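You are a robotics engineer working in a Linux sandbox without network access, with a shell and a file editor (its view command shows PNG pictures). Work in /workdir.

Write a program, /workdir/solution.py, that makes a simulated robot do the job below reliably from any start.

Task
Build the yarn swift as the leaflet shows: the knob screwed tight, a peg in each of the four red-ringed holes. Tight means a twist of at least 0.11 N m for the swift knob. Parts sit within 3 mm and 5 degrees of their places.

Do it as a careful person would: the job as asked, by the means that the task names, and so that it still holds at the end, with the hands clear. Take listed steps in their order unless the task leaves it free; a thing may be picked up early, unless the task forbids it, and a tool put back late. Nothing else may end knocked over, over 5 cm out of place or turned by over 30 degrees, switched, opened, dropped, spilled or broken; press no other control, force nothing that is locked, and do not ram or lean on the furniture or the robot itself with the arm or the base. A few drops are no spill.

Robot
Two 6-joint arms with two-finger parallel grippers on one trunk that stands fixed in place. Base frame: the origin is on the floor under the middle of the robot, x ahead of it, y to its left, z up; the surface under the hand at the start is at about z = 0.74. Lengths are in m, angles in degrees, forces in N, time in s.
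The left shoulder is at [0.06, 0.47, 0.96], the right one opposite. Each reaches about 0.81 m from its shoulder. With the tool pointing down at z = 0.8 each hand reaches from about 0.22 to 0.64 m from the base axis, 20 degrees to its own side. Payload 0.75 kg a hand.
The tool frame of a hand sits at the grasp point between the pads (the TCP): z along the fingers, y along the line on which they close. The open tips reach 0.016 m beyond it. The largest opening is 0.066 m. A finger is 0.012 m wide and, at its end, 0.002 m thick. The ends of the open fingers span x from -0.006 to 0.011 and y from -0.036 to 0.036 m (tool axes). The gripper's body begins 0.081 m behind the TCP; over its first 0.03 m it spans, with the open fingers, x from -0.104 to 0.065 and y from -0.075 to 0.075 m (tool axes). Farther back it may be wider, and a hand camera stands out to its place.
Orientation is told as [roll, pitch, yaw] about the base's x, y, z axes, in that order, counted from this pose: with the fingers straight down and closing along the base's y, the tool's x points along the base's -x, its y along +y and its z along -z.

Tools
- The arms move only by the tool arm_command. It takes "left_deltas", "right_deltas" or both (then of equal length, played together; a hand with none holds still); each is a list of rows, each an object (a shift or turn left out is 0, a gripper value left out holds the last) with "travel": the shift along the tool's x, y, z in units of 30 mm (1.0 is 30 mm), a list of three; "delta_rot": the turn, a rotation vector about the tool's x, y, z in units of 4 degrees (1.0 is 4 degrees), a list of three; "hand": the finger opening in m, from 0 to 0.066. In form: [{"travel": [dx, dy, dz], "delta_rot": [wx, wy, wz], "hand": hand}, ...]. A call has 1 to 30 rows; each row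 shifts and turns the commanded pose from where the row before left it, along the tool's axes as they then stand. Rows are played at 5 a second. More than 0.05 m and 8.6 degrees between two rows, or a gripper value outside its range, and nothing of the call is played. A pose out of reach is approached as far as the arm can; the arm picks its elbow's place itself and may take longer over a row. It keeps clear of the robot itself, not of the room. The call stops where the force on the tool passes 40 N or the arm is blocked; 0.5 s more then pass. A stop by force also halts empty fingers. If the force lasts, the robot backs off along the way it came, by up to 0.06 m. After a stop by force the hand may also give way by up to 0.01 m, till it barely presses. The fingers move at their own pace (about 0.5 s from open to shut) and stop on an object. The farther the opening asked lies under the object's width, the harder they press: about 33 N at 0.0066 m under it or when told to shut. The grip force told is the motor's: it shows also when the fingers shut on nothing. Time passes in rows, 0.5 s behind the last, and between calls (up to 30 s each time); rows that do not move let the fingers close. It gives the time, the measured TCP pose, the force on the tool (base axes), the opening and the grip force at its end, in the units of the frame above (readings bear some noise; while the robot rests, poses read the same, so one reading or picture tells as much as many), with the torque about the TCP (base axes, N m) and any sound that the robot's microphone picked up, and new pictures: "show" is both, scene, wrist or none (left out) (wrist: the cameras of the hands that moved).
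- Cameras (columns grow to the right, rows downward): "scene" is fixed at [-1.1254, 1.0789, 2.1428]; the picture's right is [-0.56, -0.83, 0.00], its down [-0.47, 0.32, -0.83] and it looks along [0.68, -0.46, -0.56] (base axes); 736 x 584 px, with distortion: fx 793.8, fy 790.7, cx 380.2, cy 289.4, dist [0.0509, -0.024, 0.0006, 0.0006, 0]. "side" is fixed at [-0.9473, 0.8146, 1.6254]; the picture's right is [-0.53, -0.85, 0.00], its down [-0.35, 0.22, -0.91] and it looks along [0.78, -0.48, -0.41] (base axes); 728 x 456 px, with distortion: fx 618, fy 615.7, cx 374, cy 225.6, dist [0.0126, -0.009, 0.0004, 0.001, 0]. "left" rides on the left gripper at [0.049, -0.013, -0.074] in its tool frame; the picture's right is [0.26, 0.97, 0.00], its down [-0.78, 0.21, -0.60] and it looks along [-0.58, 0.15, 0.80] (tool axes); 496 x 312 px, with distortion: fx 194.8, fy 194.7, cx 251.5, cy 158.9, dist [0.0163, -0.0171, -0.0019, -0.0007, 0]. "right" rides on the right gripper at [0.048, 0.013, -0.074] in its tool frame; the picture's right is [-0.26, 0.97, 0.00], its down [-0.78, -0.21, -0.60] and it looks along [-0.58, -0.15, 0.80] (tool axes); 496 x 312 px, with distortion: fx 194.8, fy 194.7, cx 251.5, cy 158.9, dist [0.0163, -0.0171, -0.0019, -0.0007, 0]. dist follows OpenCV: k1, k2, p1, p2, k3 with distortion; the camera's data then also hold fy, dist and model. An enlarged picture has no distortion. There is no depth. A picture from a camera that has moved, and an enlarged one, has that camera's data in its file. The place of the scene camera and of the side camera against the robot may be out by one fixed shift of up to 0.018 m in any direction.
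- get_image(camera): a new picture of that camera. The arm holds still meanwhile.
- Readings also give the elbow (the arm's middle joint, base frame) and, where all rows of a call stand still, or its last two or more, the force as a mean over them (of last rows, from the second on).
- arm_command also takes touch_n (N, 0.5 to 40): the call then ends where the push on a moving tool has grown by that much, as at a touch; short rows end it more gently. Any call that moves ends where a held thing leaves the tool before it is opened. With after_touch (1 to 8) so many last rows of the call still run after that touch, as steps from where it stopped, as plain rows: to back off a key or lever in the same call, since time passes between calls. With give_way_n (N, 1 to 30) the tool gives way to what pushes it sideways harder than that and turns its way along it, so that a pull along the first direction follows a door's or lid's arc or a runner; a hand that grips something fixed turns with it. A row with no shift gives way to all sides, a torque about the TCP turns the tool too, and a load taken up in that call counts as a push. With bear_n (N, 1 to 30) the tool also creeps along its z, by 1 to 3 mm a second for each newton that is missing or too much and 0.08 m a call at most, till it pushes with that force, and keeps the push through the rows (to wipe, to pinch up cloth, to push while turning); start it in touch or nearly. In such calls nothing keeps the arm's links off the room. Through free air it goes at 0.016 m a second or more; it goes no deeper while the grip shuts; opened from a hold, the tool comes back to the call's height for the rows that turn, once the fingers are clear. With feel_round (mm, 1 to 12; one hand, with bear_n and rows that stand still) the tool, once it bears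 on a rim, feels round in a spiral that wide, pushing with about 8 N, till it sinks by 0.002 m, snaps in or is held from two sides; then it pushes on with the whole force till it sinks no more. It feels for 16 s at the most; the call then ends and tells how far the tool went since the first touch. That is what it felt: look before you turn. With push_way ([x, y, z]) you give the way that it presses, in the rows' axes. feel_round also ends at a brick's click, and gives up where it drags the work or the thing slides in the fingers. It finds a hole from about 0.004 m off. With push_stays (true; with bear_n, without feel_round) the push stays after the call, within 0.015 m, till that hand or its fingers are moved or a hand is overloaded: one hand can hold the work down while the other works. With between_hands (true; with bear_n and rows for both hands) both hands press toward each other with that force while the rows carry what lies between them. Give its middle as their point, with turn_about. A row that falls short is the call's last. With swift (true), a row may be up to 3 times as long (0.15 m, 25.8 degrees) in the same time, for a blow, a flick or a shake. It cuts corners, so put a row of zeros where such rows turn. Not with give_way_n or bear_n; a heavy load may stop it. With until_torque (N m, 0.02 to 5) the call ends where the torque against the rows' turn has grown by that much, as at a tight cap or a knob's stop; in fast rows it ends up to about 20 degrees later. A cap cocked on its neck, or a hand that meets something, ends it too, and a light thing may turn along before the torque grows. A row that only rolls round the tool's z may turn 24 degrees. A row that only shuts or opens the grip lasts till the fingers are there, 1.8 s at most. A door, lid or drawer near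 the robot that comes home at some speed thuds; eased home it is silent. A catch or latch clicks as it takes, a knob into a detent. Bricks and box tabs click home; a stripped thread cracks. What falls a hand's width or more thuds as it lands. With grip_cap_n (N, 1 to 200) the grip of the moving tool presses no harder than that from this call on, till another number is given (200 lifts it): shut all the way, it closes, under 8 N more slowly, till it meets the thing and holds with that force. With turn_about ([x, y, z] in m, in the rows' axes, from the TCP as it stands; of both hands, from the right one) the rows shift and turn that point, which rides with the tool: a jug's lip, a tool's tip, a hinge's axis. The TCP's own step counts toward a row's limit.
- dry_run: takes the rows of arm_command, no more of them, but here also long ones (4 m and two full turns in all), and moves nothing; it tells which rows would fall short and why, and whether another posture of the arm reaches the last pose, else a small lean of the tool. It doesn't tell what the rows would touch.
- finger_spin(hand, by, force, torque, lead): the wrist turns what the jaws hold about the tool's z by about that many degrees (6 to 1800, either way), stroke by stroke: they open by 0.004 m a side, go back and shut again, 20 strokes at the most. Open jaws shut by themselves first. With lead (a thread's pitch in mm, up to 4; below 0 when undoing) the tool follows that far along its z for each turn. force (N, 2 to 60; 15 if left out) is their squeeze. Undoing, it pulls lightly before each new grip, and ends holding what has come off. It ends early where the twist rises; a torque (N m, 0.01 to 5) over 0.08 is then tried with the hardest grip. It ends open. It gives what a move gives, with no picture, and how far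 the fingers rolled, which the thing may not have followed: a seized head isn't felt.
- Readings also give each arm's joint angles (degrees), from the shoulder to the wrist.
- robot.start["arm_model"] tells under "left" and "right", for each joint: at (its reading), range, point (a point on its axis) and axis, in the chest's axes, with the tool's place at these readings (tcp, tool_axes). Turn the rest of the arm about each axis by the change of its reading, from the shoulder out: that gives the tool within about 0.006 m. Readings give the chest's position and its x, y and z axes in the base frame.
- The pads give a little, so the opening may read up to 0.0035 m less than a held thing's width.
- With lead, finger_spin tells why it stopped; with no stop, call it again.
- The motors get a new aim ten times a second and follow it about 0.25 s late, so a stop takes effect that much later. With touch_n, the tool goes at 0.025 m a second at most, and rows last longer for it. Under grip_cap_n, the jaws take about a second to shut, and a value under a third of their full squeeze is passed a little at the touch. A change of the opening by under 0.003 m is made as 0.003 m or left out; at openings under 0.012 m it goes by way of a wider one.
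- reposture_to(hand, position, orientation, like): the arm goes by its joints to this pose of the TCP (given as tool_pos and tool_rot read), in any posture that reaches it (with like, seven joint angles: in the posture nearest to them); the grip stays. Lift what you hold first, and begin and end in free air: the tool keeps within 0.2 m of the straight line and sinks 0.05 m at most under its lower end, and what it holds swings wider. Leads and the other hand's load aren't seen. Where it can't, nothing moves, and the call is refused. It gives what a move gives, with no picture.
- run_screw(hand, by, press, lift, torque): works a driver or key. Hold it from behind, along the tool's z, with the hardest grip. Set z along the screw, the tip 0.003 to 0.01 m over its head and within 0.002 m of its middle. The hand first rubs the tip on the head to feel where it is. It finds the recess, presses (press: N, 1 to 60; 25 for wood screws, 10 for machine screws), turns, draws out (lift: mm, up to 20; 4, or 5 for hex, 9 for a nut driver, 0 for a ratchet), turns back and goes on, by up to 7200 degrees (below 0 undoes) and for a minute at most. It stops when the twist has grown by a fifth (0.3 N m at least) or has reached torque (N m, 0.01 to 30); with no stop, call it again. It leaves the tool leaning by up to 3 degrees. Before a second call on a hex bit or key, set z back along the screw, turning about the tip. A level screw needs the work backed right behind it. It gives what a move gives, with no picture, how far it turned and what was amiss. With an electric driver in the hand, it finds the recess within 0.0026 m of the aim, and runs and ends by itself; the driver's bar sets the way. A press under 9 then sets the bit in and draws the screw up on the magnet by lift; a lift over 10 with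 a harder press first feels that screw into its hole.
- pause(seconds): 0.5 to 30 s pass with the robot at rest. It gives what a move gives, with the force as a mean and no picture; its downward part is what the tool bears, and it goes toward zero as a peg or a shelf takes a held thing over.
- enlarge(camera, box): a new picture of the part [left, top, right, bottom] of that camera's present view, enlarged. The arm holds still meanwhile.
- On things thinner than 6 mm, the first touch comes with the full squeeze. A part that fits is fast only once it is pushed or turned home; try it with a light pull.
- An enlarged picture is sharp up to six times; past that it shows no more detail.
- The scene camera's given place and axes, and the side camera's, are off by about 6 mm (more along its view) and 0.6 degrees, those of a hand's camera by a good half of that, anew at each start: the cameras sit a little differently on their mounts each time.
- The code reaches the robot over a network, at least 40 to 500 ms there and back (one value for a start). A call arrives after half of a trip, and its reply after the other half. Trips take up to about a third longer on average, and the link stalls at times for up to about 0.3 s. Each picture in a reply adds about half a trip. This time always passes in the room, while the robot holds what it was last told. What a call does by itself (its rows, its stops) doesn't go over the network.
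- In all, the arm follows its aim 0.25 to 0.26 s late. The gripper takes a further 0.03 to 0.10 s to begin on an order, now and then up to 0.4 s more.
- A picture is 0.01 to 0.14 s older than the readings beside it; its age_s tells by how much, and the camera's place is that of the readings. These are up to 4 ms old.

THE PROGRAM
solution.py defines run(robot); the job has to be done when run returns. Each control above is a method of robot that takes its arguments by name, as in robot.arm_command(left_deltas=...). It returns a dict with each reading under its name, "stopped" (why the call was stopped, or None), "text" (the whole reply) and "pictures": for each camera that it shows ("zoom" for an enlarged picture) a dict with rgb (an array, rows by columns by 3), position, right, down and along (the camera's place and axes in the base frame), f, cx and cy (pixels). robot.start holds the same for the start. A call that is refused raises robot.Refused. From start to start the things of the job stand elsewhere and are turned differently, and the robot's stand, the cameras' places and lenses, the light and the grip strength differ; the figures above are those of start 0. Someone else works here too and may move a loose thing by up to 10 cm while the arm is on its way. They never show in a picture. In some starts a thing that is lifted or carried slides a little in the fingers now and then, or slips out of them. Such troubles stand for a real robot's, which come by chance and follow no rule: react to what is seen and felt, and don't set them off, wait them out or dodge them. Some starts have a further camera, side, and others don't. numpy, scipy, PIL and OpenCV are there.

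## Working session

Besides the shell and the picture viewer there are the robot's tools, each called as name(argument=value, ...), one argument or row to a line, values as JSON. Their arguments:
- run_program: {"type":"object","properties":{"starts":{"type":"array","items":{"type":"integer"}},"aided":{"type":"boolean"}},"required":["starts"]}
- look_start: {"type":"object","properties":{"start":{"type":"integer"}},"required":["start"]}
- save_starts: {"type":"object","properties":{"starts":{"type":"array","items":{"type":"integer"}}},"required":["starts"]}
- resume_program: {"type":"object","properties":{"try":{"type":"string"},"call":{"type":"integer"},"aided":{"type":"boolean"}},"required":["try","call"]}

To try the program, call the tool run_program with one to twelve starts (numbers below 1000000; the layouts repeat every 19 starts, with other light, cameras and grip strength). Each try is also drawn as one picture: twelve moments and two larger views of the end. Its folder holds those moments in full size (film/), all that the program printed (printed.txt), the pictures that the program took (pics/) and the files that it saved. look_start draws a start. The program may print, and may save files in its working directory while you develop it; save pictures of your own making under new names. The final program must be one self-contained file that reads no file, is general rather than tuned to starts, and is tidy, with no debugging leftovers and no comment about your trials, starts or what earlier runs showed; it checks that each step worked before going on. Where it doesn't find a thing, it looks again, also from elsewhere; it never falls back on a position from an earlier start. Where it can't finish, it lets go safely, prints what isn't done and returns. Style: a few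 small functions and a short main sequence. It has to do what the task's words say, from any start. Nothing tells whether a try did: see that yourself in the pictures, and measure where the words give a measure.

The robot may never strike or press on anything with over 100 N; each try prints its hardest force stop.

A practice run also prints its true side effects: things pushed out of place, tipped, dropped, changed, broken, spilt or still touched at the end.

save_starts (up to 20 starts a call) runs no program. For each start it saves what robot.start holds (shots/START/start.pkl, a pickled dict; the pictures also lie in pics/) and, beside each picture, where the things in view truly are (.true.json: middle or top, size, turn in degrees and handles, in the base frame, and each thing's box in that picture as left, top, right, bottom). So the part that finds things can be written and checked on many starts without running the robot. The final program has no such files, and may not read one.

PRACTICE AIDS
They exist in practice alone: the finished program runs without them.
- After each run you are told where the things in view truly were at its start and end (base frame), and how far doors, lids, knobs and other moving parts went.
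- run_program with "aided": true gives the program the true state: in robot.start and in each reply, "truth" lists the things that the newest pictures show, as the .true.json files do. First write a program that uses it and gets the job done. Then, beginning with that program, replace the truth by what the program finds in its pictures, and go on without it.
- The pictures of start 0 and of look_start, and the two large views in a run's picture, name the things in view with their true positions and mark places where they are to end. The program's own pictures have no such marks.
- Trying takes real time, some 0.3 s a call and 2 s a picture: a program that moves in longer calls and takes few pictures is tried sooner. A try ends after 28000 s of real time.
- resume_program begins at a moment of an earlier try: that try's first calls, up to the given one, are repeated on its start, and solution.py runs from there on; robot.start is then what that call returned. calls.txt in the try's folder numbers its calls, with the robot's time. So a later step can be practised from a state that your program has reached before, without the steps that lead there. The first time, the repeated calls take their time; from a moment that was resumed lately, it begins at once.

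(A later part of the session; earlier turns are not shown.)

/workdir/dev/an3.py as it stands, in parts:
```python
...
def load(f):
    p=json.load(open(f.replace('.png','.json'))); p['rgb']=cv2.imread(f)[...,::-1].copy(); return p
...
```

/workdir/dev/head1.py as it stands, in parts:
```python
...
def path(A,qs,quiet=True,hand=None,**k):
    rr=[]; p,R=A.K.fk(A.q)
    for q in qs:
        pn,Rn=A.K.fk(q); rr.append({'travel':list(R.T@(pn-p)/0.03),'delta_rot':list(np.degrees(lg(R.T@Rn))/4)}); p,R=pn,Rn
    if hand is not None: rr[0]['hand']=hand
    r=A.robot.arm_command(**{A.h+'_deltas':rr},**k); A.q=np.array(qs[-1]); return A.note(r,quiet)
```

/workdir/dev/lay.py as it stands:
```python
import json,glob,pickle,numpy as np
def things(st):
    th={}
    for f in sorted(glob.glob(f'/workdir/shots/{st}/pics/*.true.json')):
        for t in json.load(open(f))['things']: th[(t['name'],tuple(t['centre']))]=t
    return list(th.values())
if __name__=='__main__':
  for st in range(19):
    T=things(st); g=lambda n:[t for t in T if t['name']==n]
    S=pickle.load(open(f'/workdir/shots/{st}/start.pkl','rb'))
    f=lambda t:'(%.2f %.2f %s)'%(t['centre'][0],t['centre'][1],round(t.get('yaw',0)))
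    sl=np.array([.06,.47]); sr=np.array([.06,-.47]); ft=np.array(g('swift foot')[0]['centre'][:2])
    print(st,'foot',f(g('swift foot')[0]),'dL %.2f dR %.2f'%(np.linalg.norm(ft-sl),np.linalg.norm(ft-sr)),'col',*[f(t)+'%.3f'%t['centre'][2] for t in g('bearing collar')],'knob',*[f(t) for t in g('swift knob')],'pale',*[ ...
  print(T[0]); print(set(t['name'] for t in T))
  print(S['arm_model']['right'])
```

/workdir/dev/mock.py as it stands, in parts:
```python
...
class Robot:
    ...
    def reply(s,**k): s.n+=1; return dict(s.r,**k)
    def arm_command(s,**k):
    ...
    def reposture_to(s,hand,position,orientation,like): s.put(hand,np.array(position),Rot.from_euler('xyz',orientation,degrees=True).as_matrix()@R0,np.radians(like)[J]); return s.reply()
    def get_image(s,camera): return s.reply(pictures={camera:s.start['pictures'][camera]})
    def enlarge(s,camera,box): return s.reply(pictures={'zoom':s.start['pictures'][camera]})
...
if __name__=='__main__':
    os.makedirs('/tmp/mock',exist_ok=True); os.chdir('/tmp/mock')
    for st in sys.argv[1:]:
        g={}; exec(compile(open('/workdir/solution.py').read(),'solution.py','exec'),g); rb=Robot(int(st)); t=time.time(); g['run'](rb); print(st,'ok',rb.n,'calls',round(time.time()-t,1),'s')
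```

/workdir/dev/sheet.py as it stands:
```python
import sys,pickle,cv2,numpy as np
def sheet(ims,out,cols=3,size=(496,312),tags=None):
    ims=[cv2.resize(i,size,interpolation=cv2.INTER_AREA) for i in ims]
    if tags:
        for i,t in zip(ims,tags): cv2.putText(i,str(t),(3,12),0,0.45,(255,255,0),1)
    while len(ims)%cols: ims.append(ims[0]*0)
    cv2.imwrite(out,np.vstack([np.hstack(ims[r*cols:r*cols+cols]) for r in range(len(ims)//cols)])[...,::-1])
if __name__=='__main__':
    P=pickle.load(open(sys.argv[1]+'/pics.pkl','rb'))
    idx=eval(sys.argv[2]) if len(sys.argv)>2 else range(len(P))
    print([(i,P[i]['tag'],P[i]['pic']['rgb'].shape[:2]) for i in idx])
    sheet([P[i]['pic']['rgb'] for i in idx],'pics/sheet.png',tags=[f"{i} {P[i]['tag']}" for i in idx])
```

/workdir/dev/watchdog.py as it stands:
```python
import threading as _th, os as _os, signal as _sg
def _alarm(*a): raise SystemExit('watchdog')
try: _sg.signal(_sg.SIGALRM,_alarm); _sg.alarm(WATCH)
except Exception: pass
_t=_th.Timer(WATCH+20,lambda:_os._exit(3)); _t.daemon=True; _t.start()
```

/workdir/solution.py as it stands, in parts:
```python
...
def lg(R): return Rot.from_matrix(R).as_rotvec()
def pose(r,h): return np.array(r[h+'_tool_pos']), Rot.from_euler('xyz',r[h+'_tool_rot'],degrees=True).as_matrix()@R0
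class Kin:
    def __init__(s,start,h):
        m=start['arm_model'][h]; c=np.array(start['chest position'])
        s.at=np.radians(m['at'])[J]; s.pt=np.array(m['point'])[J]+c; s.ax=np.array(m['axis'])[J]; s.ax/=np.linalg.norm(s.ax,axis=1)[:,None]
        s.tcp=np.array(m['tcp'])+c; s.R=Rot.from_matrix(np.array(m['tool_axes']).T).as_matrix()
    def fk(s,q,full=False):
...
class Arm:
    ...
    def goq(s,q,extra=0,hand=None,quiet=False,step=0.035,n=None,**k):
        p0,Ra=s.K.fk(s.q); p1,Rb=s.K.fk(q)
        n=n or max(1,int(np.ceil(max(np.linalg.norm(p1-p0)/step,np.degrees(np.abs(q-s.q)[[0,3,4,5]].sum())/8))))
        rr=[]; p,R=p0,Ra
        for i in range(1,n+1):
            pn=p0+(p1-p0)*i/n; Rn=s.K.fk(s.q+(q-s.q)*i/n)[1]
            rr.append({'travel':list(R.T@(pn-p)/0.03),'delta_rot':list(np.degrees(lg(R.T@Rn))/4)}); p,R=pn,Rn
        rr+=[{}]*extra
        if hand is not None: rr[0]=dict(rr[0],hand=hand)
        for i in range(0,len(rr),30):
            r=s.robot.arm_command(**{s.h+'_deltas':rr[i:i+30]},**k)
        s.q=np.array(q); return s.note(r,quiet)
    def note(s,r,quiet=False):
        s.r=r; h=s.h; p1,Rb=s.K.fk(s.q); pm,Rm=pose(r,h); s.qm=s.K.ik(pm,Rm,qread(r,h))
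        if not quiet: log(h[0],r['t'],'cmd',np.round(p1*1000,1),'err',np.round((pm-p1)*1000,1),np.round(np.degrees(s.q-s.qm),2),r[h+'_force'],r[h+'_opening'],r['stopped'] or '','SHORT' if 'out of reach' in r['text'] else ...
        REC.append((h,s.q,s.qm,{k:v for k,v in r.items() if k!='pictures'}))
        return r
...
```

View /workdir/pics/sheet.png

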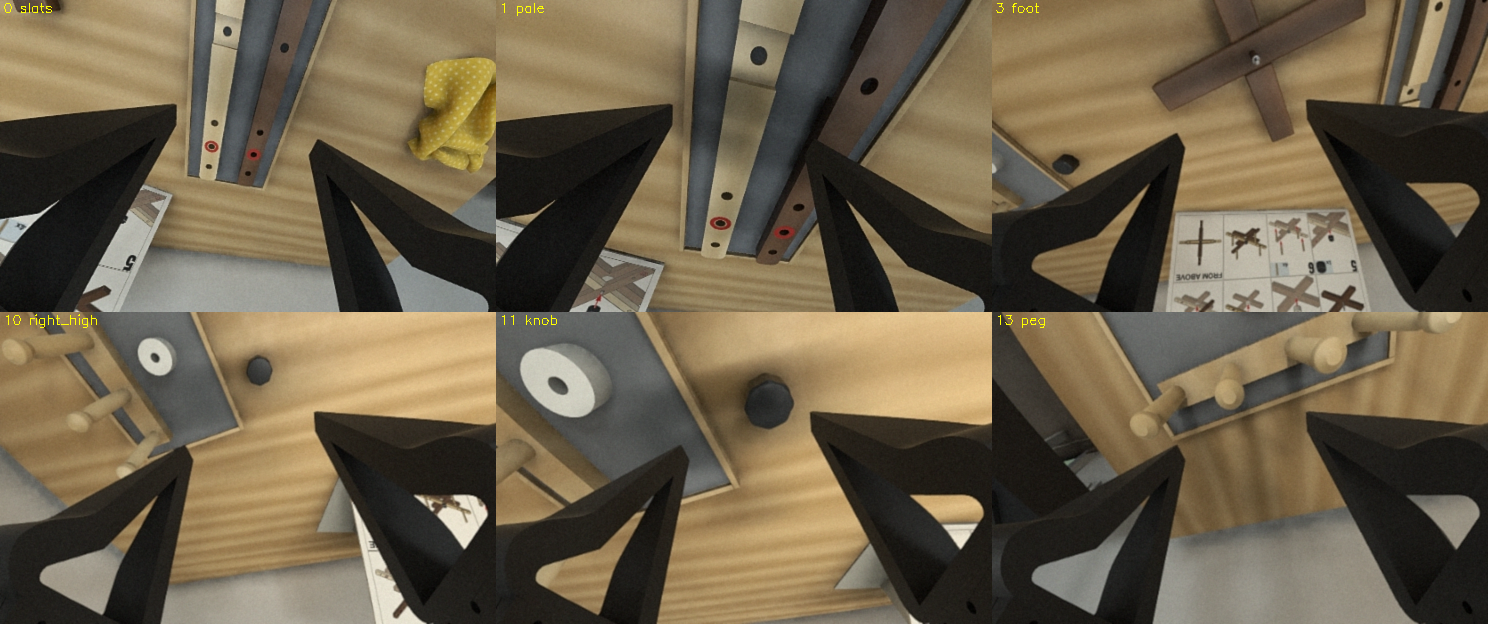

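```bash
cd /workdir; cat > /tmp/a.py <<'E'
import sys; sys.path.insert(0,'/workdir/dev')
from lay import *
import cv2
for st in range(19):
    T=things(st); l=[t for t in T if t['name']=='leaflet']
    S=pickle.load(open(f'/workdir/shots/{st}/start.pkl','rb')); out=[]
    for h in('left','right'):
        rgb=S['pictures'][h]['rgb']; hsv=cv2.cvtColor(rgb,cv2.COLOR_RGB2HSV); m=(hsv[...,1]>50)&(hsv[...,2]>90); out.append(np.median(rgb[m],0).astype(int))
    print(st,[(t['centre'],t['size'],t['yaw'],t['tilt']) for t in l][:1],*out)
print({k:(v if k!='rgb' else 0) for k,v in S['pictures']['left'].items()})
E
python3 /tmp/a.py
python3 - <<'E'
import cv2,json,numpy as np
ims=[]
for cam in('scene','side'):
    p=json.load(open(f'/workdir/start0/pics/000_{cam}.json')); im=cv2.imread(f'/workdir/shots/0/pics/000_{cam}.png')
    def px(P):
        d=np.array(P)-p['position']; z=d@p['along']; return np.array([p['cx']+p['f']*(d@p['right'])/z,p['cy']+p['fy']*(d@p['down'])/z])
    def ray(u): return np.array(p['along'])+(u[0]-p['cx'])/p['f']*np.array(p['right'])+(u[1]-p['cy'])/p['fy']*np.array(p['down'])
    c=px([0.15,0.55,0.8]).astype(int); x0,y0=c[0]-90,c[1]-60
    ims.append(cv2.resize(im[y0:y0+120,x0:x0+150],None,fx=4,fy=4,interpolation=cv2.INTER_CUBIC)); print(cam,x0,y0)
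cv2.imwrite('/workdir/pics/sheet.png',np.hstack(ims))
E
```

```text
0 [] [181 153 106] [183 153 106]
1 [] [163 139 104] [162 134  97]
2 [] [180 150 106] [149 125  84]
3 [] [170 144 102] [145 120  82]
4 [] [177 141  92] [202 162 110]
5 [] [180 145  95] [162 134  89]
6 [] [167 138  96] [146 119  82]
7 [([0.756, 0.102, 0.873], [0.42, 0.193, 0.265], -86.0, 0)] [203 161 109] [227 183 124]
8 [] [155 135  97] [148 123  84]
9 [] [210 173 121] [190 152 105]
10 [] [181 144  96] [175 147 102]
11 [] [151 115  77] [135 109  75]
12 [] [168 132  88] [128 103  72]
13 [] [190 141  97] [174 142 101]
14 [] [200 168 116] [175 146 101]
15 [] [203 162 107] [183 153 103]
16 [] [185 151 106] [167 137  94]
17 [] [161 126  84] [162 134  94]
18 [([0.748, -0.005, 0.873], [0.42, 0.193, 0.265], -85.0, 0)] [168 136  88] [193 158 105]
{'position': array([0.2903, 0.0853, 1.0614]), 'right': array([-0.2527,  0.9674,  0.0148]), 'down': array([0.7819, 0.1952, 0.5921]), 'along': array([ 0.5699,  0.1613, -0.8057]), 'f': 194.8, 'cx': 251.5, 'cy': 158.9, 'fy': 194.7, 'dist': array([ 0.0163, -0.0171, -0.0019, -0.0007,  0.    ]), 'model': 'radial', 'age_s': 0.033, 'rgb': 0}
scene 171 374
side 117 312
```

View /workdir/pics/sheet.png

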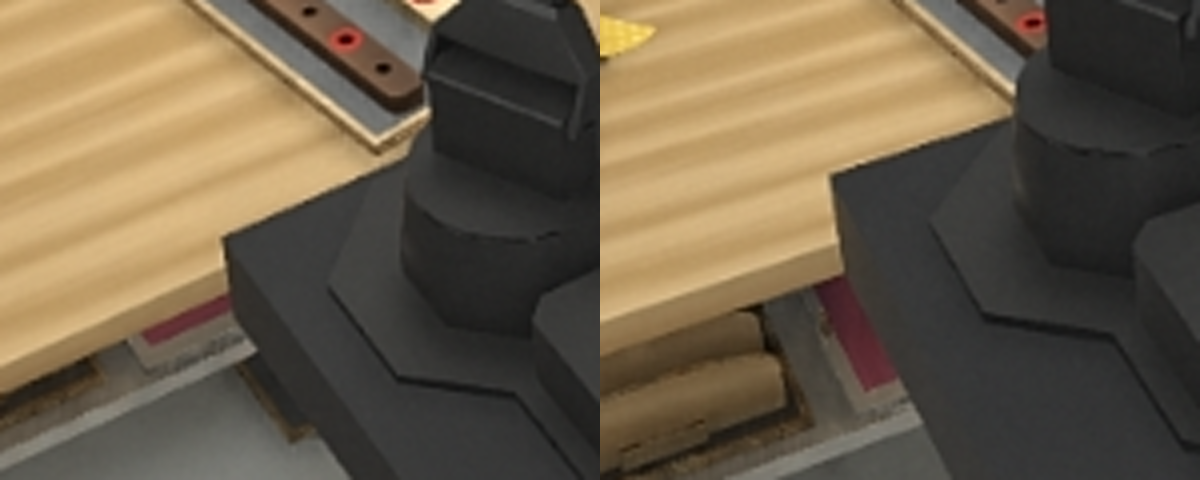

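```bash
cd /workdir; python3 - <<'E'
import json,numpy as np
for cam,u,ub in(('scene',(227-.4,433.7-.4),(228-.4,448)),('side',(117+232/4-.4,312+176/4-.4),(117+242/4,312+277/4))):
    p=json.load(open(f'/workdir/start0/pics/000_{cam}.json'))
    def ray(u): return np.array(p['along'])+(u[0]-p['cx'])/p['f']*np.array(p['right'])+(u[1]-p['cy'])/p['fy']*np.array(p['down'])
    o=np.array(p['position']); d=ray(u); P=o+d*(0.833-o[2])/d[2]; d=ray(ub); s=np.linalg.norm((P-o)[:2])/np.linalg.norm(d[:2]); print(cam,P,o+s*d)
E
python3 dev/sheet.py runs/005_start8 "[6,12,14]" >/dev/null
```

```text
scene [0.16885851 0.62760062 0.833     ] [0.16977281 0.63023127 0.78590121]
side [0.20049095 0.60173977 0.833     ] [0.20093788 0.60416402 0.76591598]
```

View /workdir/pics/sheet.png

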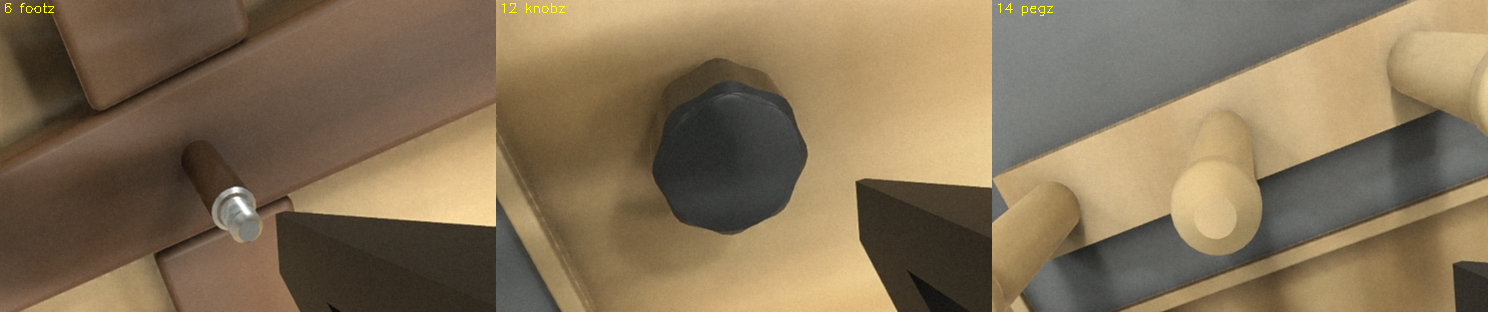

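```bash
cd /workdir
cat > dev/core.py <<'E'
"""Builds the yarn swift: collar, pale arm, dark arm, knob, four pegs."""
import cv2
import numpy as np
from scipy.optimize import least_squares

BENCH = 0.74
DEG = np.pi / 180
OPEN = 0.066
REACH = 0.578           # shoulder to wrist, a little short of a straight arm
HAND = 0.2              # wrist to grasp point
JOINTS = [0, 1, 3, 4, 5, 6]


class Trouble(Exception):
    """A step could not be done."""


# ---------------------------------------------------------------- geometry

def frame(pos=(0, 0, 0), turn=(0, 0, 0)):
    T = np.eye(4)
    T[:3, :3], T[:3, 3] = cv2.Rodrigues(np.array(turn, float))[0], pos
    return T


def upright(pos=(0, 0, 0), yaw=0.0):
    return frame(pos, (0, 0, yaw))


def pointing(pos, yaw, lean=0.0):
    """Tool pose with the fingers down, leaning towards the direction `yaw`."""
    return upright(pos, yaw) @ frame(turn=(0, -lean, 0)) @ np.diag([-1., 1, -1, 1])


def between(A, B):
    """Shift and rotation vector that take pose A to pose B, in A's axes."""
    D = np.linalg.inv(A) @ B
    sine = (D[[2, 0, 1], [1, 2, 0]] - D[[1, 2, 0], [2, 0, 1]]) / 2
    angle = np.arctan2(np.linalg.norm(sine), (np.trace(D) - 2) / 2)
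    return np.r_[D[:3, 3], sine / np.sinc(angle / np.pi)]


def place(T, points):
    return np.asarray(points) @ T[..., :3, :3].swapaxes(-1, -2) + T[..., None, :3, 3]


def unit(v):
    return v / (np.linalg.norm(v, axis=-1, keepdims=True) + 1e-12)


def heading(T):
    return np.arctan2(-T[0, 1], T[1, 1])


def wrap(angle, period=2 * np.pi):
    return (angle + period / 2) % period - period / 2


def raised(T, height):
    return frame((0, 0, height)) @ T


# ------------------------------------------------------------------ vision

def ring(radius, z, x=0.0, count=48):
    a = np.arange(count) * 2 * np.pi / count
    return np.c_[x + radius * np.cos(a), radius * np.sin(a), np.full(count, z)]


def block(length, width, height, edge):
    """Corner points of a bar with broken edges that stands on z = 0."""
    half = np.array([length, width, height]) / 2
    signs = np.array([(x, y, z) for x in (-1, 1) for y in (-1, 1) for z in (-1, 1)])
    return np.vstack([signs * (half - edge * (1 - np.eye(3)[i])) for i in range(3)]) + (0, 0, half[2])


def ramp(value, zero, one):
    return np.clip((value - zero) / (one - zero), 0, 1)


class Shape:
    """A part as the camera sees it: its colour, convex solids and holes."""

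    def __init__(self, name, tint, solids, holes=()):
        self.name, self.tint, self.solids, self.holes = name, tint, solids, holes

    def outline(self, eye, step):
        """Points on the edges seen from `eye`, and the way into the material at each."""
        loops = [hole[::-1] for hole in self.holes]
        for solid in self.solids:
            flat = (solid - eye)[:, :2] / (eye[2] - solid[:, 2:])
            loops.append(solid[cv2.convexHull(flat.astype(np.float32), returnPoints=False)[:, 0]])
        points, ways = [], []
        for loop in loops:
            sides = np.roll(loop, -1, 0) - loop
            marks = np.r_[0, np.cumsum(np.linalg.norm(sides, axis=1))]
            at = np.arange(step / 2, marks[-1], step)
            i = np.searchsorted(marks, at) - 1
            points.append(loop[i] + unit(sides[i]) * (at - marks[i])[:, None])
            ways.append(unit(np.cross(eye - points[-1], sides[i])))
        return np.vstack(points), np.vstack(ways)


def brown(light, red, blue):
    return ramp(red, 0.0, 0.08) * ramp(light, -0.1, -0.35) * ramp(light, -1.9, -1.5)


FOOT = Shape('foot', brown, [block(0.28, 0.04, 0.018, 0.0012), block(0.04, 0.28, 0.018, 0.0012)])


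def camera_pose(picture):
    T = frame(picture['position'])
    T[:3, :3] = np.array([picture['right'], picture['down'], picture['along']]).T
    return T


class View:
    """An undistorted hand-camera picture, with the camera's and the tool's pose."""

    def __init__(self, picture, joints, tool, camera):
        self.joints, self.tool, self.camera = joints, tool, camera
        self.lens = np.array([[picture['f'], 0, picture['cx']], [0, picture['fy'], picture['cy']], [0, 0, 1]])
        rgb = cv2.undistort(picture['rgb'], self.lens, np.array(picture['dist']))
        hsv = cv2.cvtColor(rgb, cv2.COLOR_RGB2HSV)
        self.rgb = rgb.astype(np.float32)
        wood = np.median(self.rgb[(hsv[..., 1] > 50) & (hsv[..., 2] > 70)], axis=0)
        r, g, b = np.moveaxis(np.log((cv2.GaussianBlur(self.rgb, (0, 0), 0.8) + 2) / wood), 2, 0)
        self.colour = g, r - g, b - g       # relative to the bench

    def pixels(self, points):
        seen = place(np.linalg.inv(self.camera), points) @ self.lens.T
        return seen[..., :2] / np.maximum(seen[..., 2:], 1e-3)

    def sample(self, image, pixels):
        """The image at these pixels; nan outside the picture."""
        u = pixels.reshape(len(pixels), -1, 2).astype(np.float32)
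        values = cv2.remap(image.astype(np.float32), u, None, cv2.INTER_LINEAR, borderValue=[np.nan] * 4)
        return values.reshape(pixels.shape[:-1] + image.shape[2:])

    def search(self, shape, near, span, step, yaws=(0.0,)):
        """The upright pose within `span` of `near` that best shows the shape's colour inside its outline."""
        tint, shifts = shape.tint(*self.colour), np.arange(-span, span + step / 2, step)
        shifts = np.array([(x, y, 0) for x in shifts for y in shifts])
        best = (-1.0, near)
        for yaw in yaws:
            T = near @ upright(yaw=yaw)
            points, ways = shape.outline((np.linalg.inv(T) @ self.camera)[:3, 3], 2 * step)
            inner, outer = (self.sample(tint, self.pixels(place(T, points + side * step * ways) + shifts[:, None]))
                            for side in (1, -1))
            scores = np.nan_to_num(inner - outer).mean(axis=1)
            if scores.max() > best[0]:
                best = (scores.max(), frame(shifts[scores.argmax()]) @ T)
        return best

    def edges(self, shape, T, window):
        """Outline points that have an edge within `window` pixels: point, edge pixel, edge normal."""
        eye = (np.linalg.inv(T) @ self.camera)[:3, 3]
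        points, ways = shape.outline(eye, np.linalg.norm(eye) / 100)
        at = self.pixels(place(T, points))
        along = unit(self.pixels(place(T, points + 1e-4 * np.cross(ways, eye - points))) - at)
        normal = along[:, ::-1] * (1, -1)
        normal *= np.sign(((self.pixels(place(T, points + 1e-4 * ways)) - at) * normal).sum(1))[:, None]
        steps = np.arange(-window - 3, window + 3.1, 0.5)
        grid = (at[:, None] + steps[:, None] * normal[:, None])[:, :, None] + np.outer([-1, 0, 1], [1, 1]) * along[:, None, None]
        rgb, tint = (self.sample(image, grid).mean(axis=2) for image in (self.rgb, shape.tint(*self.colour)))
        seen = np.isfinite(tint).all(axis=1)
        slope = np.nan_to_num(np.linalg.norm(rgb[:, 4:-8] - rgb[:, 8:-4], axis=2))
        gate = np.nan_to_num(tint[:, 12:] * (1 - tint[:, :-12]))[:, 1:-1]
        before, here, after = slope[:, :-2], slope[:, 1:-1], slope[:, 2:]
        strength = here * gate * (gate > 0.3) * (here >= before) * (here > after)
        found = seen & (strength.max(axis=1) > 7)
        pick = np.arange(len(at)), strength.argmax(axis=1)
        offset = steps[7:][pick[1]] + 0.25 * (before - after)[pick] / np.minimum((before - 2 * here + after)[pick], -1e-6)
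        return points[found], (at + offset[:, None] * normal)[found], normal[found]

    def fit(self, shape, start, slack, windows=(8, 6, 4, 3, 2, 2)):
        """Pulls the outline onto the picture's edges; `slack` is how far `start` may be out, along and about its axes.

        Returns the pose and the number of outline points that lie on an edge."""
        x, slack = np.zeros(6), np.array(slack, float)
        for window in windows:
            points, pixels, normal = self.edges(shape, start @ frame(x[:3], x[3:]), window)

            def misses(x):
                return ((self.pixels(place(start @ frame(x[:3], x[3:]), points)) - pixels) * normal).sum(axis=1)

            for _ in range(4):
                miss = misses(x)
                slopes = np.array([misses(x + 1e-6 * e) - miss for e in np.eye(6)]) / 1e-6
                weighted = slopes / (1 + (4 * miss / window) ** 2)
                x -= np.linalg.solve(weighted @ slopes.T + np.diag(slack ** -2), weighted @ miss + x / slack ** 2)
        return start @ frame(x[:3], x[3:]), int((np.abs(misses(x)) < 0.7).sum())


# -------------------------------------------------------------------- arms

class Arm:
    """One arm. Poses are true ones: the readings corrected by the calibrated joint offsets."""

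    def __init__(self, robot, side):
        self.robot, self.side, self.sign = robot, side, 1 if side == 'right' else -1
        model, chest = robot.start['arm_model'][side], np.array(robot.start['chest position'])
        self.zero = np.radians(model['at'])[JOINTS]
        self.points, self.axes = np.array(model['point'])[JOINTS] + chest, unit(np.array(model['axis'])[JOINTS])
        self.home = frame(model['tcp'] + chest, cv2.Rodrigues(np.array(model['tool_axes']).T)[0][:, 0])
        self.shoulder = self.points[1]
        self.offsets, self.sightings = np.zeros(6), []
        self.reply, self.aim = robot.start, None
        self.told_mount = np.linalg.inv(self.reading()) @ camera_pose(robot.start['pictures'][side])
        self.mount = self.told_mount

    def forward(self, q):
        """Tool pose at the joint angles q, and its derivative in the tool's axes."""
        T, axes, points = np.eye(4), [], []
        for axis, point, angle in zip(self.axes, self.points, q - self.zero):
            axes.append(T[:3, :3] @ axis)
            points.append(T[:3, :3] @ point + T[:3, 3])
            T = T @ frame(point, axis * angle) @ frame(-point)
        T = T @ self.home
        return T, np.c_[np.cross(axes, T[:3, 3] - points) @ T[:3, :3], axes @ T[:3, :3]].T

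    def inverse(self, T):
        bearing = self.bearing(T[:3, 3] - HAND * T[:3, 2])
        q = np.array([self.sign * bearing, 0.5, 1.3, 0, 1.3, wrap(self.sign * (bearing - heading(T)))])
        for _ in range(30):
            here, slopes = self.forward(q)
            miss = between(here, T)
            if np.abs(miss).max() < 1e-7:
                return q
            q = q + np.clip(np.linalg.solve(slopes, miss), -0.4, 0.4)
        raise Trouble(f'the {self.side} arm cannot reach {np.round(T[:3, 3], 2)}')

    def bearing(self, point):
        return np.arctan2(point[1] - self.shoulder[1], point[0] - self.shoulder[0])

    def reaches(self, T):
        return np.linalg.norm(T[:3, 3] - HAND * T[:3, 2] - self.shoulder) < REACH

    def reading(self):
        roll, pitch, yaw = np.radians(self.reply[self.side + '_tool_rot'])
        return (upright(self.reply[self.side + '_tool_pos'], yaw) @ frame(turn=(0, pitch, 0))
                @ frame(turn=(roll, 0, 0)) @ pointing((0, 0, 0), 0))

    def pose(self):
        return self.forward(self.inverse(self.reading()) + self.offsets)[0]

    def opening(self):
        return self.reply[self.side + '_opening']

    def park(self):
        """Goes to the arm's own side, and sets the commanded pose anew."""
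        pos = [0.3, -0.55 * self.sign, 1.02]
        self.aim, like = self.inverse(pointing(pos, 0)), np.zeros(7)
        like[JOINTS] = np.degrees(self.aim)
        self.reply = self.robot.reposture_to(hand=self.side, position=pos, orientation=[0, 0, 0], like=like.tolist())

    def play(self, path, hand=None):
        """Commands the joint angles in `path`, one row each, and lets the arm come to rest."""
        poses = [self.forward(q)[0] for q in [self.aim, *path]]
        steps = [between(a, b) for a, b in zip(poses, poses[1:])] + [np.zeros(6)] * 2
        rows = [{'travel': (s[:3] / 0.03).tolist(), 'delta_rot': (s[3:] / (4 * DEG)).tolist()} for s in steps]
        if hand is not None:
            rows[0]['hand'] = hand
        for i in range(0, len(rows), 30):
            self.reply = self.robot.arm_command(**{self.side + '_deltas': rows[i:i + 30]})
        self.aim = [self.aim, *path][-1]

    def go(self, *goals, step=0.025, hand=None):
        """Moves through the goals on straight lines, `step` metres a row."""
        path = [self.aim]
        for goal in goals:
            q0, q1 = path[-1], self.inverse(goal) - self.offsets
            p0, p1 = self.forward(q0)[0][:3, 3], self.forward(q1)[0][:3, 3]
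            turn = np.abs(q1 - q0)[[0, 3, 4, 5]].sum()
            count = int(max(np.linalg.norm(p1 - p0), 0.2 * turn) / step) + 1
            for share in np.arange(1, count + 1) / count:
                T = self.forward(q0 + share * (q1 - q0))[0]
                T[:3, 3] = p0 + share * (p1 - p0)
                path.append(self.inverse(T))
        self.play(path[1:], hand)

    def look(self):
        picture = self.robot.get_image(camera=self.side)['pictures'][self.side]
        q = self.inverse(camera_pose(picture) @ np.linalg.inv(self.told_mount))
        tool = self.forward(q + self.offsets)[0]
        return View(picture, q, tool, tool @ self.mount)

    def look_at(self, point, distance, swing=0.0, lean=0.0):
        """Brings `point` into the free upper part of the picture, leaning further where it must, and looks."""
        sight = distance * unit(np.array([-0.3, -0.1 * self.sign, 0.95])) + self.mount[:3, 3]
        for extra in np.arange(0, 50, 3) * DEG:
            T = pointing(point, self.bearing(point) + swing, lean + extra) @ frame(-sight)
            if self.reaches(T):
                break
        self.go(T)
        return self.look()

    def calibrate(self):
        """Finds the joint offsets and the camera's mount that explain all sightings of the foot."""
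        def unpack(x):
            return x[:6], self.told_mount @ frame(x[6:9], x[9:12]), upright((x[12], x[13], BENCH), x[14])

        def misses(x):
            offsets, mount, foot = unpack(x)
            each = [between(foot, self.forward(q + offsets)[0] @ mount @ seen) for q, seen in self.sightings]
            return np.r_[(np.array(each) / [5e-4, 5e-4, 1e-3, 0.008, 0.008, 0.004]).ravel(),
                         x[:12] / ([0.01, 0.03, 0.03] + [0.07] * 3 + [0.005] * 3 + [0.008] * 3)]

        q, seen = self.sightings[0]
        foot = self.forward(q)[0] @ self.told_mount @ seen
        solved = least_squares(misses, np.r_[np.zeros(12), foot[:2, 3], heading(foot)], loss='soft_l1', x_scale=0.01)
        self.offsets, self.mount, foot = unpack(solved.x)
        return foot, solved
E
cat > dev/tools.py <<'E'


# ---- dev only
import pickle, time
np.set_printoptions(precision=2, suppress=True, linewidth=220)
LOG = open('log.txt', 'w'); PICS = []; REC = []
def log(*a): print(*a, file=LOG, flush=True)
def dump(): pickle.dump(PICS, open('pics.pkl', 'wb')); pickle.dump(REC, open('rec.pkl', 'wb'))
def mm(T): return np.round(T[:3, 3] * 1000, 1)
def desc(T): return f'{mm(T)} yaw {heading(T) / DEG:.1f} tilt {np.degrees(T[:2, 2] * np.sign(T[2, 2])).round(1)}'
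TAG = ['']
_look = Arm.look
def look(self):
    v = _look(self); PICS.append(dict(tag=TAG[0], side=self.side, rgb=v.rgb.astype(np.uint8), lens=v.lens, joints=v.joints, tool=v.tool, camera=v.camera, opening=self.opening(), mount=self.mount, offsets=self.offsets)); return v
Arm.look = look
_play = Arm.play
def play(self, path, *a, **k):
    _play(self, path, *a, **k); r = self.reply; s = self.side; cmd = self.forward(self.aim + self.offsets)[0]; T = self.pose(); dq = np.degrees(self.aim - self.inverse(self.reading()))
    REC.append(dict(side=s, aim=self.aim, q=self.inverse(self.reading()), t=r['t'], force=r[s + '_force'], tag=TAG[0]))
    log('  ', s[0], r['t'], 'at', desc(T), 'lag', np.round((T - cmd)[:3, 3] * 1000, 1), dq.round(1), 'F', r[s + '_force'], 'open', r[s + '_opening'], r['stopped'] or '', 'SHORT' if 'out of reach' in r['text'] else '')
Arm.play = play
def truth(robot, name): return [t for t in robot.start.get('truth', []) if t['name'] == name]
E
cat > dev/build.sh <<'E'
#!/bin/bash
# build.sh secs file... -> solution.py
cd /workdir; W=$1; shift; (echo "WATCH=$W"; cat dev/watchdog.py; for f in "$@"; do cat dev/$f.py; done) > solution.py
E
chmod +x dev/build.sh
cat > dev/off.py <<'E'
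"""offline helpers"""
import sys,pickle,json,glob,os; sys.path.insert(0,'/workdir/dev')
exec(open('/workdir/dev/core.py').read())
from sheet import sheet
from lay import things
np.set_printoptions(precision=2,suppress=True,linewidth=220)
def mm(T): return np.round(T[:3,3]*1000,1)
def desc(T): return f'{mm(T)} yaw {heading(T) / DEG:.1f} tilt {np.degrees(T[:2, 2] * np.sign(T[2, 2])).round(1)}'
def view_of(d):
    K=d['lens']; v=View(dict(rgb=d['rgb'],f=K[0,0],fy=K[1,1],cx=K[0,2],cy=K[1,2],dist=np.zeros(5)),d['joints'],d['tool'],d['camera']); v.d=d; return v
def pics(run): return pickle.load(open(f'/workdir/runs/{run}/pics.pkl','rb'))
def draw(v,shape,T,scale=2,col=(0,255,0),im=None,step=0.002,found=False):
    if im is None: im=cv2.resize(v.rgb.astype(np.uint8),None,fx=scale,fy=scale,interpolation=cv2.INTER_CUBIC)
    U=v.pixels(place(T,shape.outline((np.linalg.inv(T)@v.camera)[:3,3],step)[0]))
    for us,c in ((U,col),)+(((v.edges(shape,T,2)[1],(255,0,255)),) if found else ()):
        for u in us:
            if np.abs(u).max()<1500: cv2.circle(im,tuple(np.round(((u+0.5)*scale-0.5)*16).astype(int).tolist()),10,c,-1,cv2.LINE_AA,4)
    return im
E
cat > /tmp/t1.py <<'E'
exec(open('/workdir/dev/off.py').read())
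import time
class Rb: pass
for st in (8,7,13,10):
    rb=Rb(); rb.start=pickle.load(open(f'/workdir/shots/{st}/start.pkl','rb')); A=Arm(rb,'left')
    t=[t for t in things(st) if t['name']=='swift foot'][0]; foot=upright((0.45,0.05,BENCH)); t0=time.time()
    for j,f in enumerate(sorted(glob.glob(f'/workdir/runs/006_start{st}/pics/*_left.png'))[1:]):
        p=json.load(open(f.replace('.png','.json'))); p['rgb']=cv2.imread(f)[...,::-1].copy()
        q=A.inverse(camera_pose(p)@np.linalg.inv(A.told_mount)); tool=A.forward(q+A.offsets)[0]; v=View(p,q,tool,tool@A.mount)
        s,T=v.search(FOOT,foot,0.18,0.012,np.arange(0,90,5)*DEG) if j==0 else v.search(FOOT,foot,0.04,0.008,np.arange(-9,9.1,3)*DEG)
        T2,n=v.fit(FOOT,T,[.02,.02,.02,.1,.1,.1],(12,8,6,4,3,2,2))
        A.sightings.append((q,np.linalg.inv(v.camera)@T2))
        if j<10: foot,sol=A.calibrate()
        if j<3 or j>9 and j%3==0: print(st,j,round(s,2),n,desc(T2),'|',desc(foot),np.degrees(A.offsets),sol.x[6:9]*1000,round(sol.cost,1))
    print(t['centre'],t['yaw'],time.time()-t0)
E
timeout 300 python3 /tmp/t1.py
```

```text
8 0 0.48 319 [380.4  40.9 752.9] yaw 13.0 tilt [0.5 0.6] | [386.2  42.1 740. ] yaw 13.0 tilt [0. 0.] [-0.    1.09  0.53 -0.71 -1.35  0.01] [-0.01 -0.73  0.97] 0.3
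8 1 0.42 316 [381.4  43.1 740. ] yaw 12.4 tilt [-0.1  0.3] | [384.5  44.1 740. ] yaw 12.2 tilt [0. 0.] [-0.    1.23 -0.44 -0.47 -0.31 -0.64] [ 2.13 -3.99  3.37] 1.5
8 2 0.42 348 [382.8  39.8 737.7] yaw 12.3 tilt [-0.4  0.1] | [382.3  44.4 740. ] yaw 11.6 tilt [0. 0.] [-0.    0.15  0.16 -0.23  0.25 -1.39] [ 1.41 -4.62  9.56] 2.5
8 12 0.52 289 [381.4  43.8 740.4] yaw 11.0 tilt [0. 0.] | [381.7  43.9 740. ] yaw 11.1 tilt [0. 0.] [ 0.   -0.01  0.43 -0.14  0.04 -1.91] [ 1.5  -4.75  9.49] 6.2
8 15 0.38 348 [381.4  44.6 740.1] yaw 11.1 tilt [-0.1 -0.1] | [381.7  43.9 740. ] yaw 11.1 tilt [0. 0.] [ 0.   -0.01  0.43 -0.14  0.04 -1.91] [ 1.5  -4.75  9.49] 6.2
8 18 0.41 319 [381.3  43.9 739.2] yaw 11.0 tilt [0.2 0. ] | [381.7  43.9 740. ] yaw 11.1 tilt [0. 0.] [ 0.   -0.01  0.43 -0.14  0.04 -1.91] [ 1.5  -4.75  9.49] 6.2
8 21 0.58 311 [381.6  43.4 739.2] yaw 11.2 tilt [-0.2  0.3] | [381.7  43.9 740. ] yaw 11.1 tilt [0. 0.] [ 0.   -0.01  0.43 -0.14  0.04 -1.91] [ 1.5  -4.75  9.49] 6.2
[0.383, 0.044, 0.775] -79.0 4.09148383140564
7 0 0.66 263 [327.2 113.6 744.8] yaw 38.2 tilt [5.1 1.5] | [368.2 122.3 740. ] yaw 37.4 tilt [0. 0.] [ 0.    0.77  0.42 -5.04 -2.91  0.1 ] [-0.1  -0.92  1.09] 1.0
7 1 0.53 270 [365.3 120.7 742.2] yaw 36.9 tilt [ 0.7 -0.3] | [367.5 118.4 740. ] yaw 37.8 tilt [0. 0.] [-0.    1.09 -0.84 -4.83 -2.15  0.49] [-3.17 -4.66  4.02] 3.2
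7 2 0.56 290 [366.9 116.2 737.1] yaw 37.8 tilt [-0.3  0.3] | [364.1 121.6 740. ] yaw 37.7 tilt [0. 0.] [ 0.    0.    0.16 -4.59 -1.9   0.25] [-3.88 -4.6   6.38] 4.1
7 12 0.5 227 [363.6 121.1 741.4] yaw 37.4 tilt [ 0.  -0.3] | [363.  120.8 740. ] yaw 37.5 tilt [0. 0.] [ 0.    0.32  0.03 -4.4  -2.01 -0.  ] [-2.84 -3.22  4.28] 19.2
7 15 0.7 300 [362.9 120.8 739.9] yaw 37.5 tilt [0.1 0.2] | [363.  120.8 740. ] yaw 37.5 tilt [0. 0.] [ 0.    0.32  0.03 -4.4  -2.01 -0.  ] [-2.84 -3.22  4.28] 19.2
7 18 0.47 239 [362.9 120.8 740.6] yaw 37.5 tilt [0.1 0.4] | [363.  120.8 740. ] yaw 37.5 tilt [0. 0.] [ 0.    0.32  0.03 -4.4  -2.01 -0.  ] [-2.84 -3.22  4.28] 19.2
7 21 0.67 324 [363.2 120.4 739.4] yaw 37.6 tilt [0.2 0.1] | [363.  120.8 740. ] yaw 37.5 tilt [0. 0.] [ 0.    0.32  0.03 -4.4  -2.01 -0.  ] [-2.84 -3.22  4.28] 19.2
[0.349, 0.111, 0.775] -53.0 5.016245603561401
13 0 0.66 307 [402.9  85.5 745.8] yaw 13.5 tilt [-2.1 -2.2] | [387.8  67.7 740. ] yaw 13.7 tilt [0. 0.] [ 0.    0.41  0.21  2.91 -1.07 -0.01] [ 0.04 -0.39  0.52] 0.3
13 1 0.62 343 [384.1  66.  740.3] yaw 13.4 tilt [-0.2  0.3] | [384.   68.2 740. ] yaw 12.7 tilt [0. 0.] [-0.    0.38 -0.23  3.12 -0.44 -1.  ] [ 0.76 -3.37  1.2 ] 0.8
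13 2 0.52 336 [381.8  68.4 738.4] yaw 12.6 tilt [-0.4  0.3] | [380.8  71.1 740. ] yaw 13.6 tilt [0. 0.] [-0.   -0.23  0.35  3.13 -0.16 -0.09] [-1.32 -3.68  2.47] 1.4
13 12 0.55 292 [381.4  69.3 740.2] yaw 12.9 tilt [ 0.1 -0.4] | [381.2  69.3 740. ] yaw 13.0 tilt [0. 0.] [ 0.   -0.07  0.07  3.22 -0.14 -0.7 ] [-1.27 -4.19  2.6 ] 4.2
13 15 0.61 303 [381.6  69.6 739.1] yaw 12.8 tilt [-0.3  0.3] | [381.2  69.3 740. ] yaw 13.0 tilt [0. 0.] [ 0.   -0.07  0.07  3.22 -0.14 -0.7 ] [-1.27 -4.19  2.6 ] 4.2
13 18 0.64 310 [381.   69.1 740.1] yaw 12.9 tilt [ 0.3 -0. ] | [381.2  69.3 740. ] yaw 13.0 tilt [0. 0.] [ 0.   -0.07  0.07  3.22 -0.14 -0.7 ] [-1.27 -4.19  2.6 ] 4.2
13 21 0.62 269 [380.8  69.2 740.7] yaw 12.9 tilt [0.  0.3] | [381.2  69.3 740. ] yaw 13.0 tilt [0. 0.] [ 0.   -0.07  0.07  3.22 -0.14 -0.7 ] [-1.27 -4.19  2.6 ] 4.2
[0.387, 0.078, 0.775] 104.0 4.53852915763855
10 0 0.5 309 [366.6  96.8 739.1] yaw 16.7 tilt [3.  3.9] | [390.3 127.2 740. ] yaw 15.9 tilt [0. 0.] [-0.   -0.02  0.04 -4.75  1.08 -0.04] [ 0.02  0.15 -0.19] 0.6
10 1 0.5 306 [390.7 124.4 741.1] yaw 15.6 tilt [-0.3  1.4] | [390.7 123.2 740. ] yaw 12.3 tilt [0. 0.] [ 0.    0.19 -0.45 -4.89  1.3  -3.55] [0.42 0.83 1.72] 1.5
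10 2 0.42 276 [391.7 123.5 739.4] yaw 12.3 tilt [0.  0.4] | [389.6 125.2 740. ] yaw 12.1 tilt [0. 0.] [-0.    0.03 -0.05 -4.87  1.2  -3.78] [1.05 0.44 0.54] 1.8
10 12 0.49 258 [388.9 125.9 739.5] yaw 11.5 tilt [0.2 0.3] | [388.8 125.7 740. ] yaw 11.4 tilt [0. 0.] [-0.    0.3  -0.02 -4.88  1.05 -4.46] [ 2.43  0.71 -1.68] 10.5
10 15 0.65 338 [388.5 125.6 739.6] yaw 11.5 tilt [0.1 0.2] | [388.8 125.7 740. ] yaw 11.4 tilt [0. 0.] [-0.    0.3  -0.02 -4.88  1.05 -4.46] [ 2.43  0.71 -1.68] 10.5
10 18 0.43 320 [388.5 125.7 739.5] yaw 11.5 tilt [0.1 0.4] | [388.8 125.7 740. ] yaw 11.4 tilt [0. 0.] [-0.    0.3  -0.02 -4.88  1.05 -4.46] [ 2.43  0.71 -1.68] 10.5
10 21 0.7 343 [388.3 125.3 739.4] yaw 11.4 tilt [0.2 0.2] | [388.8 125.7 740. ] yaw 11.4 tilt [0. 0.] [-0.    0.3  -0.02 -4.88  1.05 -4.46] [ 2.43  0.71 -1.68] 10.5
[0.383, 0.112, 0.775] 100.0 5.198188781738281
```

```bash
cd /workdir; python3 - <<'E'
import re
s=open('dev/core.py').read()
s=s.replace("""            T = pointing(point, self.bearing(point) + swing, lean + extra) @ frame(-sight)
""","""            T = pointing(point, self.bearing(point), lean + extra) @ upright(yaw=swing) @ frame(-sight)
""")
s=s.replace("""            return np.r_[(np.array(each) / [5e-4, 5e-4, 1e-3, 0.008, 0.008, 0.004]).ravel(),
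                         x[:12] / ([0.01, 0.03, 0.03] + [0.07] * 3 + [0.005] * 3 + [0.008] * 3)]

        q, seen = self.sightings[0]
        foot = self.forward(q)[0] @ self.told_mount @ seen
""","""            return np.r_[(np.array(each) / [5e-4, 5e-4, 1e-3, 0.008, 0.008, 0.004]).ravel(),
                         x[:12] / ([0.04] * 3 + [0.07] * 3 + [0.005] * 3 + [0.008] * 3),
                         between(told, self.forward(first + offsets)[0])[:3] / 0.005]

        first, seen = self.sightings[0]
        told = self.forward(first)[0]
        foot = told @ self.told_mount @ seen
""")
open('dev/core.py','w').write(s)
E
cat > dev/x1.py <<'E'
LOOSE = [0.02] * 3 + [0.1] * 3
def sight_foot(arm, view, near, span, step, yaws):
    score, T = view.search(FOOT, near, span, step, yaws)
    T, count = view.fit(FOOT, T, LOOSE, (12, 8, 6, 4, 3, 2, 2))
    log('foot', round(score, 2), count, desc(T))
    if score > 0.25 and count > 120:
        arm.sightings.append((view.joints, np.linalg.inv(view.camera) @ T))
        return True
def survey(arm, near):
    arm.sightings = []; TAG[0] = 'foot'
    if not sight_foot(arm, arm.look_at(near[:3, 3], 0.34), near, 0.18, 0.012, np.arange(0, 90, 5) * DEG): raise Trouble('no foot')
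    foot, sol = arm.calibrate()
    for distance, swing, lean in ((0.26, 0, 0), (0.2, 60, 0), (0.28, 90, 15), (0.19, 0, 0), (0.2, -60, 0), (0.28, -90, 15), (0.3, -30, 25), (0.19, 20, 28)):
        sight_foot(arm, arm.look_at(foot[:3, 3], distance, swing * DEG, lean * DEG), foot, 0.04, 0.008, np.arange(-9, 10, 3) * DEG)
        foot, sol = arm.calibrate()
    log('CAL', arm.side, desc(foot), np.degrees(arm.offsets), sol.x[6:9] * 1000, np.degrees(sol.x[9:12]), round(sol.cost, 1))
    return foot
def lean_to(arm, pos, yaw, least=0):
    for lean in np.arange(least, 45, 3) * DEG:
        T = pointing(pos, yaw, lean)
        if arm.reaches(raised(T, 0.05)): break
    return T
def slide(arm, foot, goal):
    TAG[0] = 'slide'
    foot = min((foot @ upright(yaw=k * 90 * DEG) for k in range(4)), key=lambda T: abs(wrap(heading(T) - arm.bearing(foot[:3, 3]))))
    goal = goal @ upright(yaw=heading(foot) + wrap(heading(goal) - heading(foot), 90 * DEG) - heading(goal))
    grip = np.linalg.inv(foot) @ lean_to(arm, place(foot, [-0.1, 0, 0.023])[0], heading(foot))
    arm.go(raised(foot @ grip, 0.09), hand=OPEN); arm.look()
    arm.go(foot @ grip, step=0.01); arm.look()
    arm.play([], hand=0.0); arm.look()
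    arm.go(goal @ grip, step=0.008); arm.look()
    arm.play([], hand=OPEN)
    arm.go(raised(goal @ grip, 0.1))
def tpose(t): return upright((*t['centre'][:2], t['foot_top_z'][0]), t.get('yaw', 0) * DEG)
def run(robot):
    try: work(robot)
    finally: dump()
def work(robot):
    L, R = Arm(robot, 'left'), Arm(robot, 'right')
    R.park(); L.park()
    foot = survey(L, upright((0.46, 0.05, BENCH)))
    W = upright((0.41, -0.01, BENCH), 45 * DEG)
    slide(L, foot, W)
    foot = survey(L, W)
    for name in ('pale swift arm', 'dark swift arm'):
        S = tpose(truth(robot, name)[0]); S = S @ upright(yaw=wrap(heading(S), np.pi) - heading(S)); TAG[0] = name[:4]
        if name[0] == 'p': L.go(raised(L.pose(), 0.05)); L.look_at(np.array([0.48, 0.38, BENCH]), 0.36)
        L.look_at(S[:3, 3], 0.25)
        G = lean_to(L, place(S, [0.03, 0, 0.02])[0], heading(S), 15)
        L.go(raised(G, 0.06), hand=0.05); L.look()
        L.go(G, step=0.01); L.look()
        L.play([], hand=0.0); L.look()
        L.go(raised(G, 0.08), step=0.01); L.look()
        L.go(G, step=0.01); L.play([], hand=0.05); L.go(raised(G, 0.1), hand=0.05); L.play([], hand=OPEN)
    L.park()
    foot = survey(R, W)
    TAG[0] = 'scan'
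    for x in (0.36, 0.46, 0.56): R.look_at(np.array([x, -0.3, BENCH]), 0.38)
    for name, h in (('bearing collar', 0.022), ('swift knob', 0.023), ('yarn peg', 0.09)):
        S = tpose(truth(robot, name)[0]); TAG[0] = name.split()[1]
        R.look_at(S[:3, 3], 0.3 if h > 0.05 else 0.25)
        G = lean_to(R, S[:3, 3] + [0, 0, h], R.bearing(S[:3, 3]) if h < 0.05 else 0)
        R.go(raised(G, 0.06), hand=0.06 if h < 0.05 else 0.04); R.look()
        R.go(G, step=0.01); R.look()
        R.play([], hand=0.0); R.look()
        R.go(raised(G, 0.05), step=0.01); R.look()
        if h > 0.05:
            z = robot.enlarge(camera='right', box=[190, 40, 314, 118]); cv2.imwrite('pegzoom.png', z['pictures']['zoom']['rgb'][..., ::-1])
        R.go(G, step=0.01); R.play([], hand=0.05); R.go(raised(G, 0.15)); R.play([], hand=OPEN)
    R.park()
E
dev/build.sh 1200 core tools x1
cat > dev/mock2.py <<'E'
"""Runs solution.py against the kinematic stand-in with vision stubbed by the guess."""
import sys; sys.path.insert(0,'/workdir/dev')
from mock import *
os.makedirs('/tmp/mock',exist_ok=True); os.chdir('/tmp/mock')
class Rb(Robot):
    def get_image(s,camera):
        p=dict(s.start['pictures'][camera]); P0,Ra=pose(s.start,camera); P1,Rb_=s.P[camera]; D=Rb_@Ra.T
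        p['position']=P1+D@(np.array(p['position'])-P0)
        for k in('right','down','along'): p[k]=D@np.array(p[k])
        return s.reply(pictures={camera:p})
for st in sys.argv[1:]:
    g={}; exec(compile(open('/workdir/solution.py').read(),'solution.py','exec'),g); rb=Rb(int(st)); t=time.time()
    g['View'].search=lambda s,shape,near,*a,**k:(1.0,near); g['View'].fit=lambda s,shape,T,*a,**k:(T,500)
    g['run'](rb); print(st,'ok',rb.n,'calls',round(time.time()-t,1),'s')
E
timeout 200 python3 dev/mock2.py 0 2 9; tail -5 /tmp/mock/log.txt
```

```text
0 ok 148 calls 3.0 s
2 ok 148 calls 3.1 s
9 ok 148 calls 3.2 s
   r 0.0 at [ 414. -436.  890.] yaw -0.0 tilt [0. 0.] lag [ 0. -0. -0.] [ 0. -0.  0.  0.  0.  0.] F [0.1, -0.1, -0.1] open 0.0  
   r 0.0 at [ 414. -436.  840.] yaw -0.0 tilt [-0.  0.] lag [-0. -0. -0.] [ 0. -0. -0.  0.  0.  0.] F [0.1, -0.1, -0.1] open 0.0  
   r 0.0 at [ 414. -436.  840.] yaw -0.0 tilt [-0.  0.] lag [-0. -0. -0.] [ 0. -0. -0.  0.  0.  0.] F [0.1, -0.1, -0.1] open 0.05  
   r 0.0 at [ 414. -436.  990.] yaw 0.0 tilt [0. 0.] lag [ 0. -0. -0.] [ 0. -0.  0.  0. -0.  0.] F [0.1, -0.1, -0.1] open 0.05  
   r 0.0 at [ 414. -436.  990.] yaw 0.0 tilt [0. 0.] lag [ 0. -0. -0.] [ 0. -0.  0.  0. -0.  0.] F [0.1, -0.1, -0.1] open 0.066  
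```

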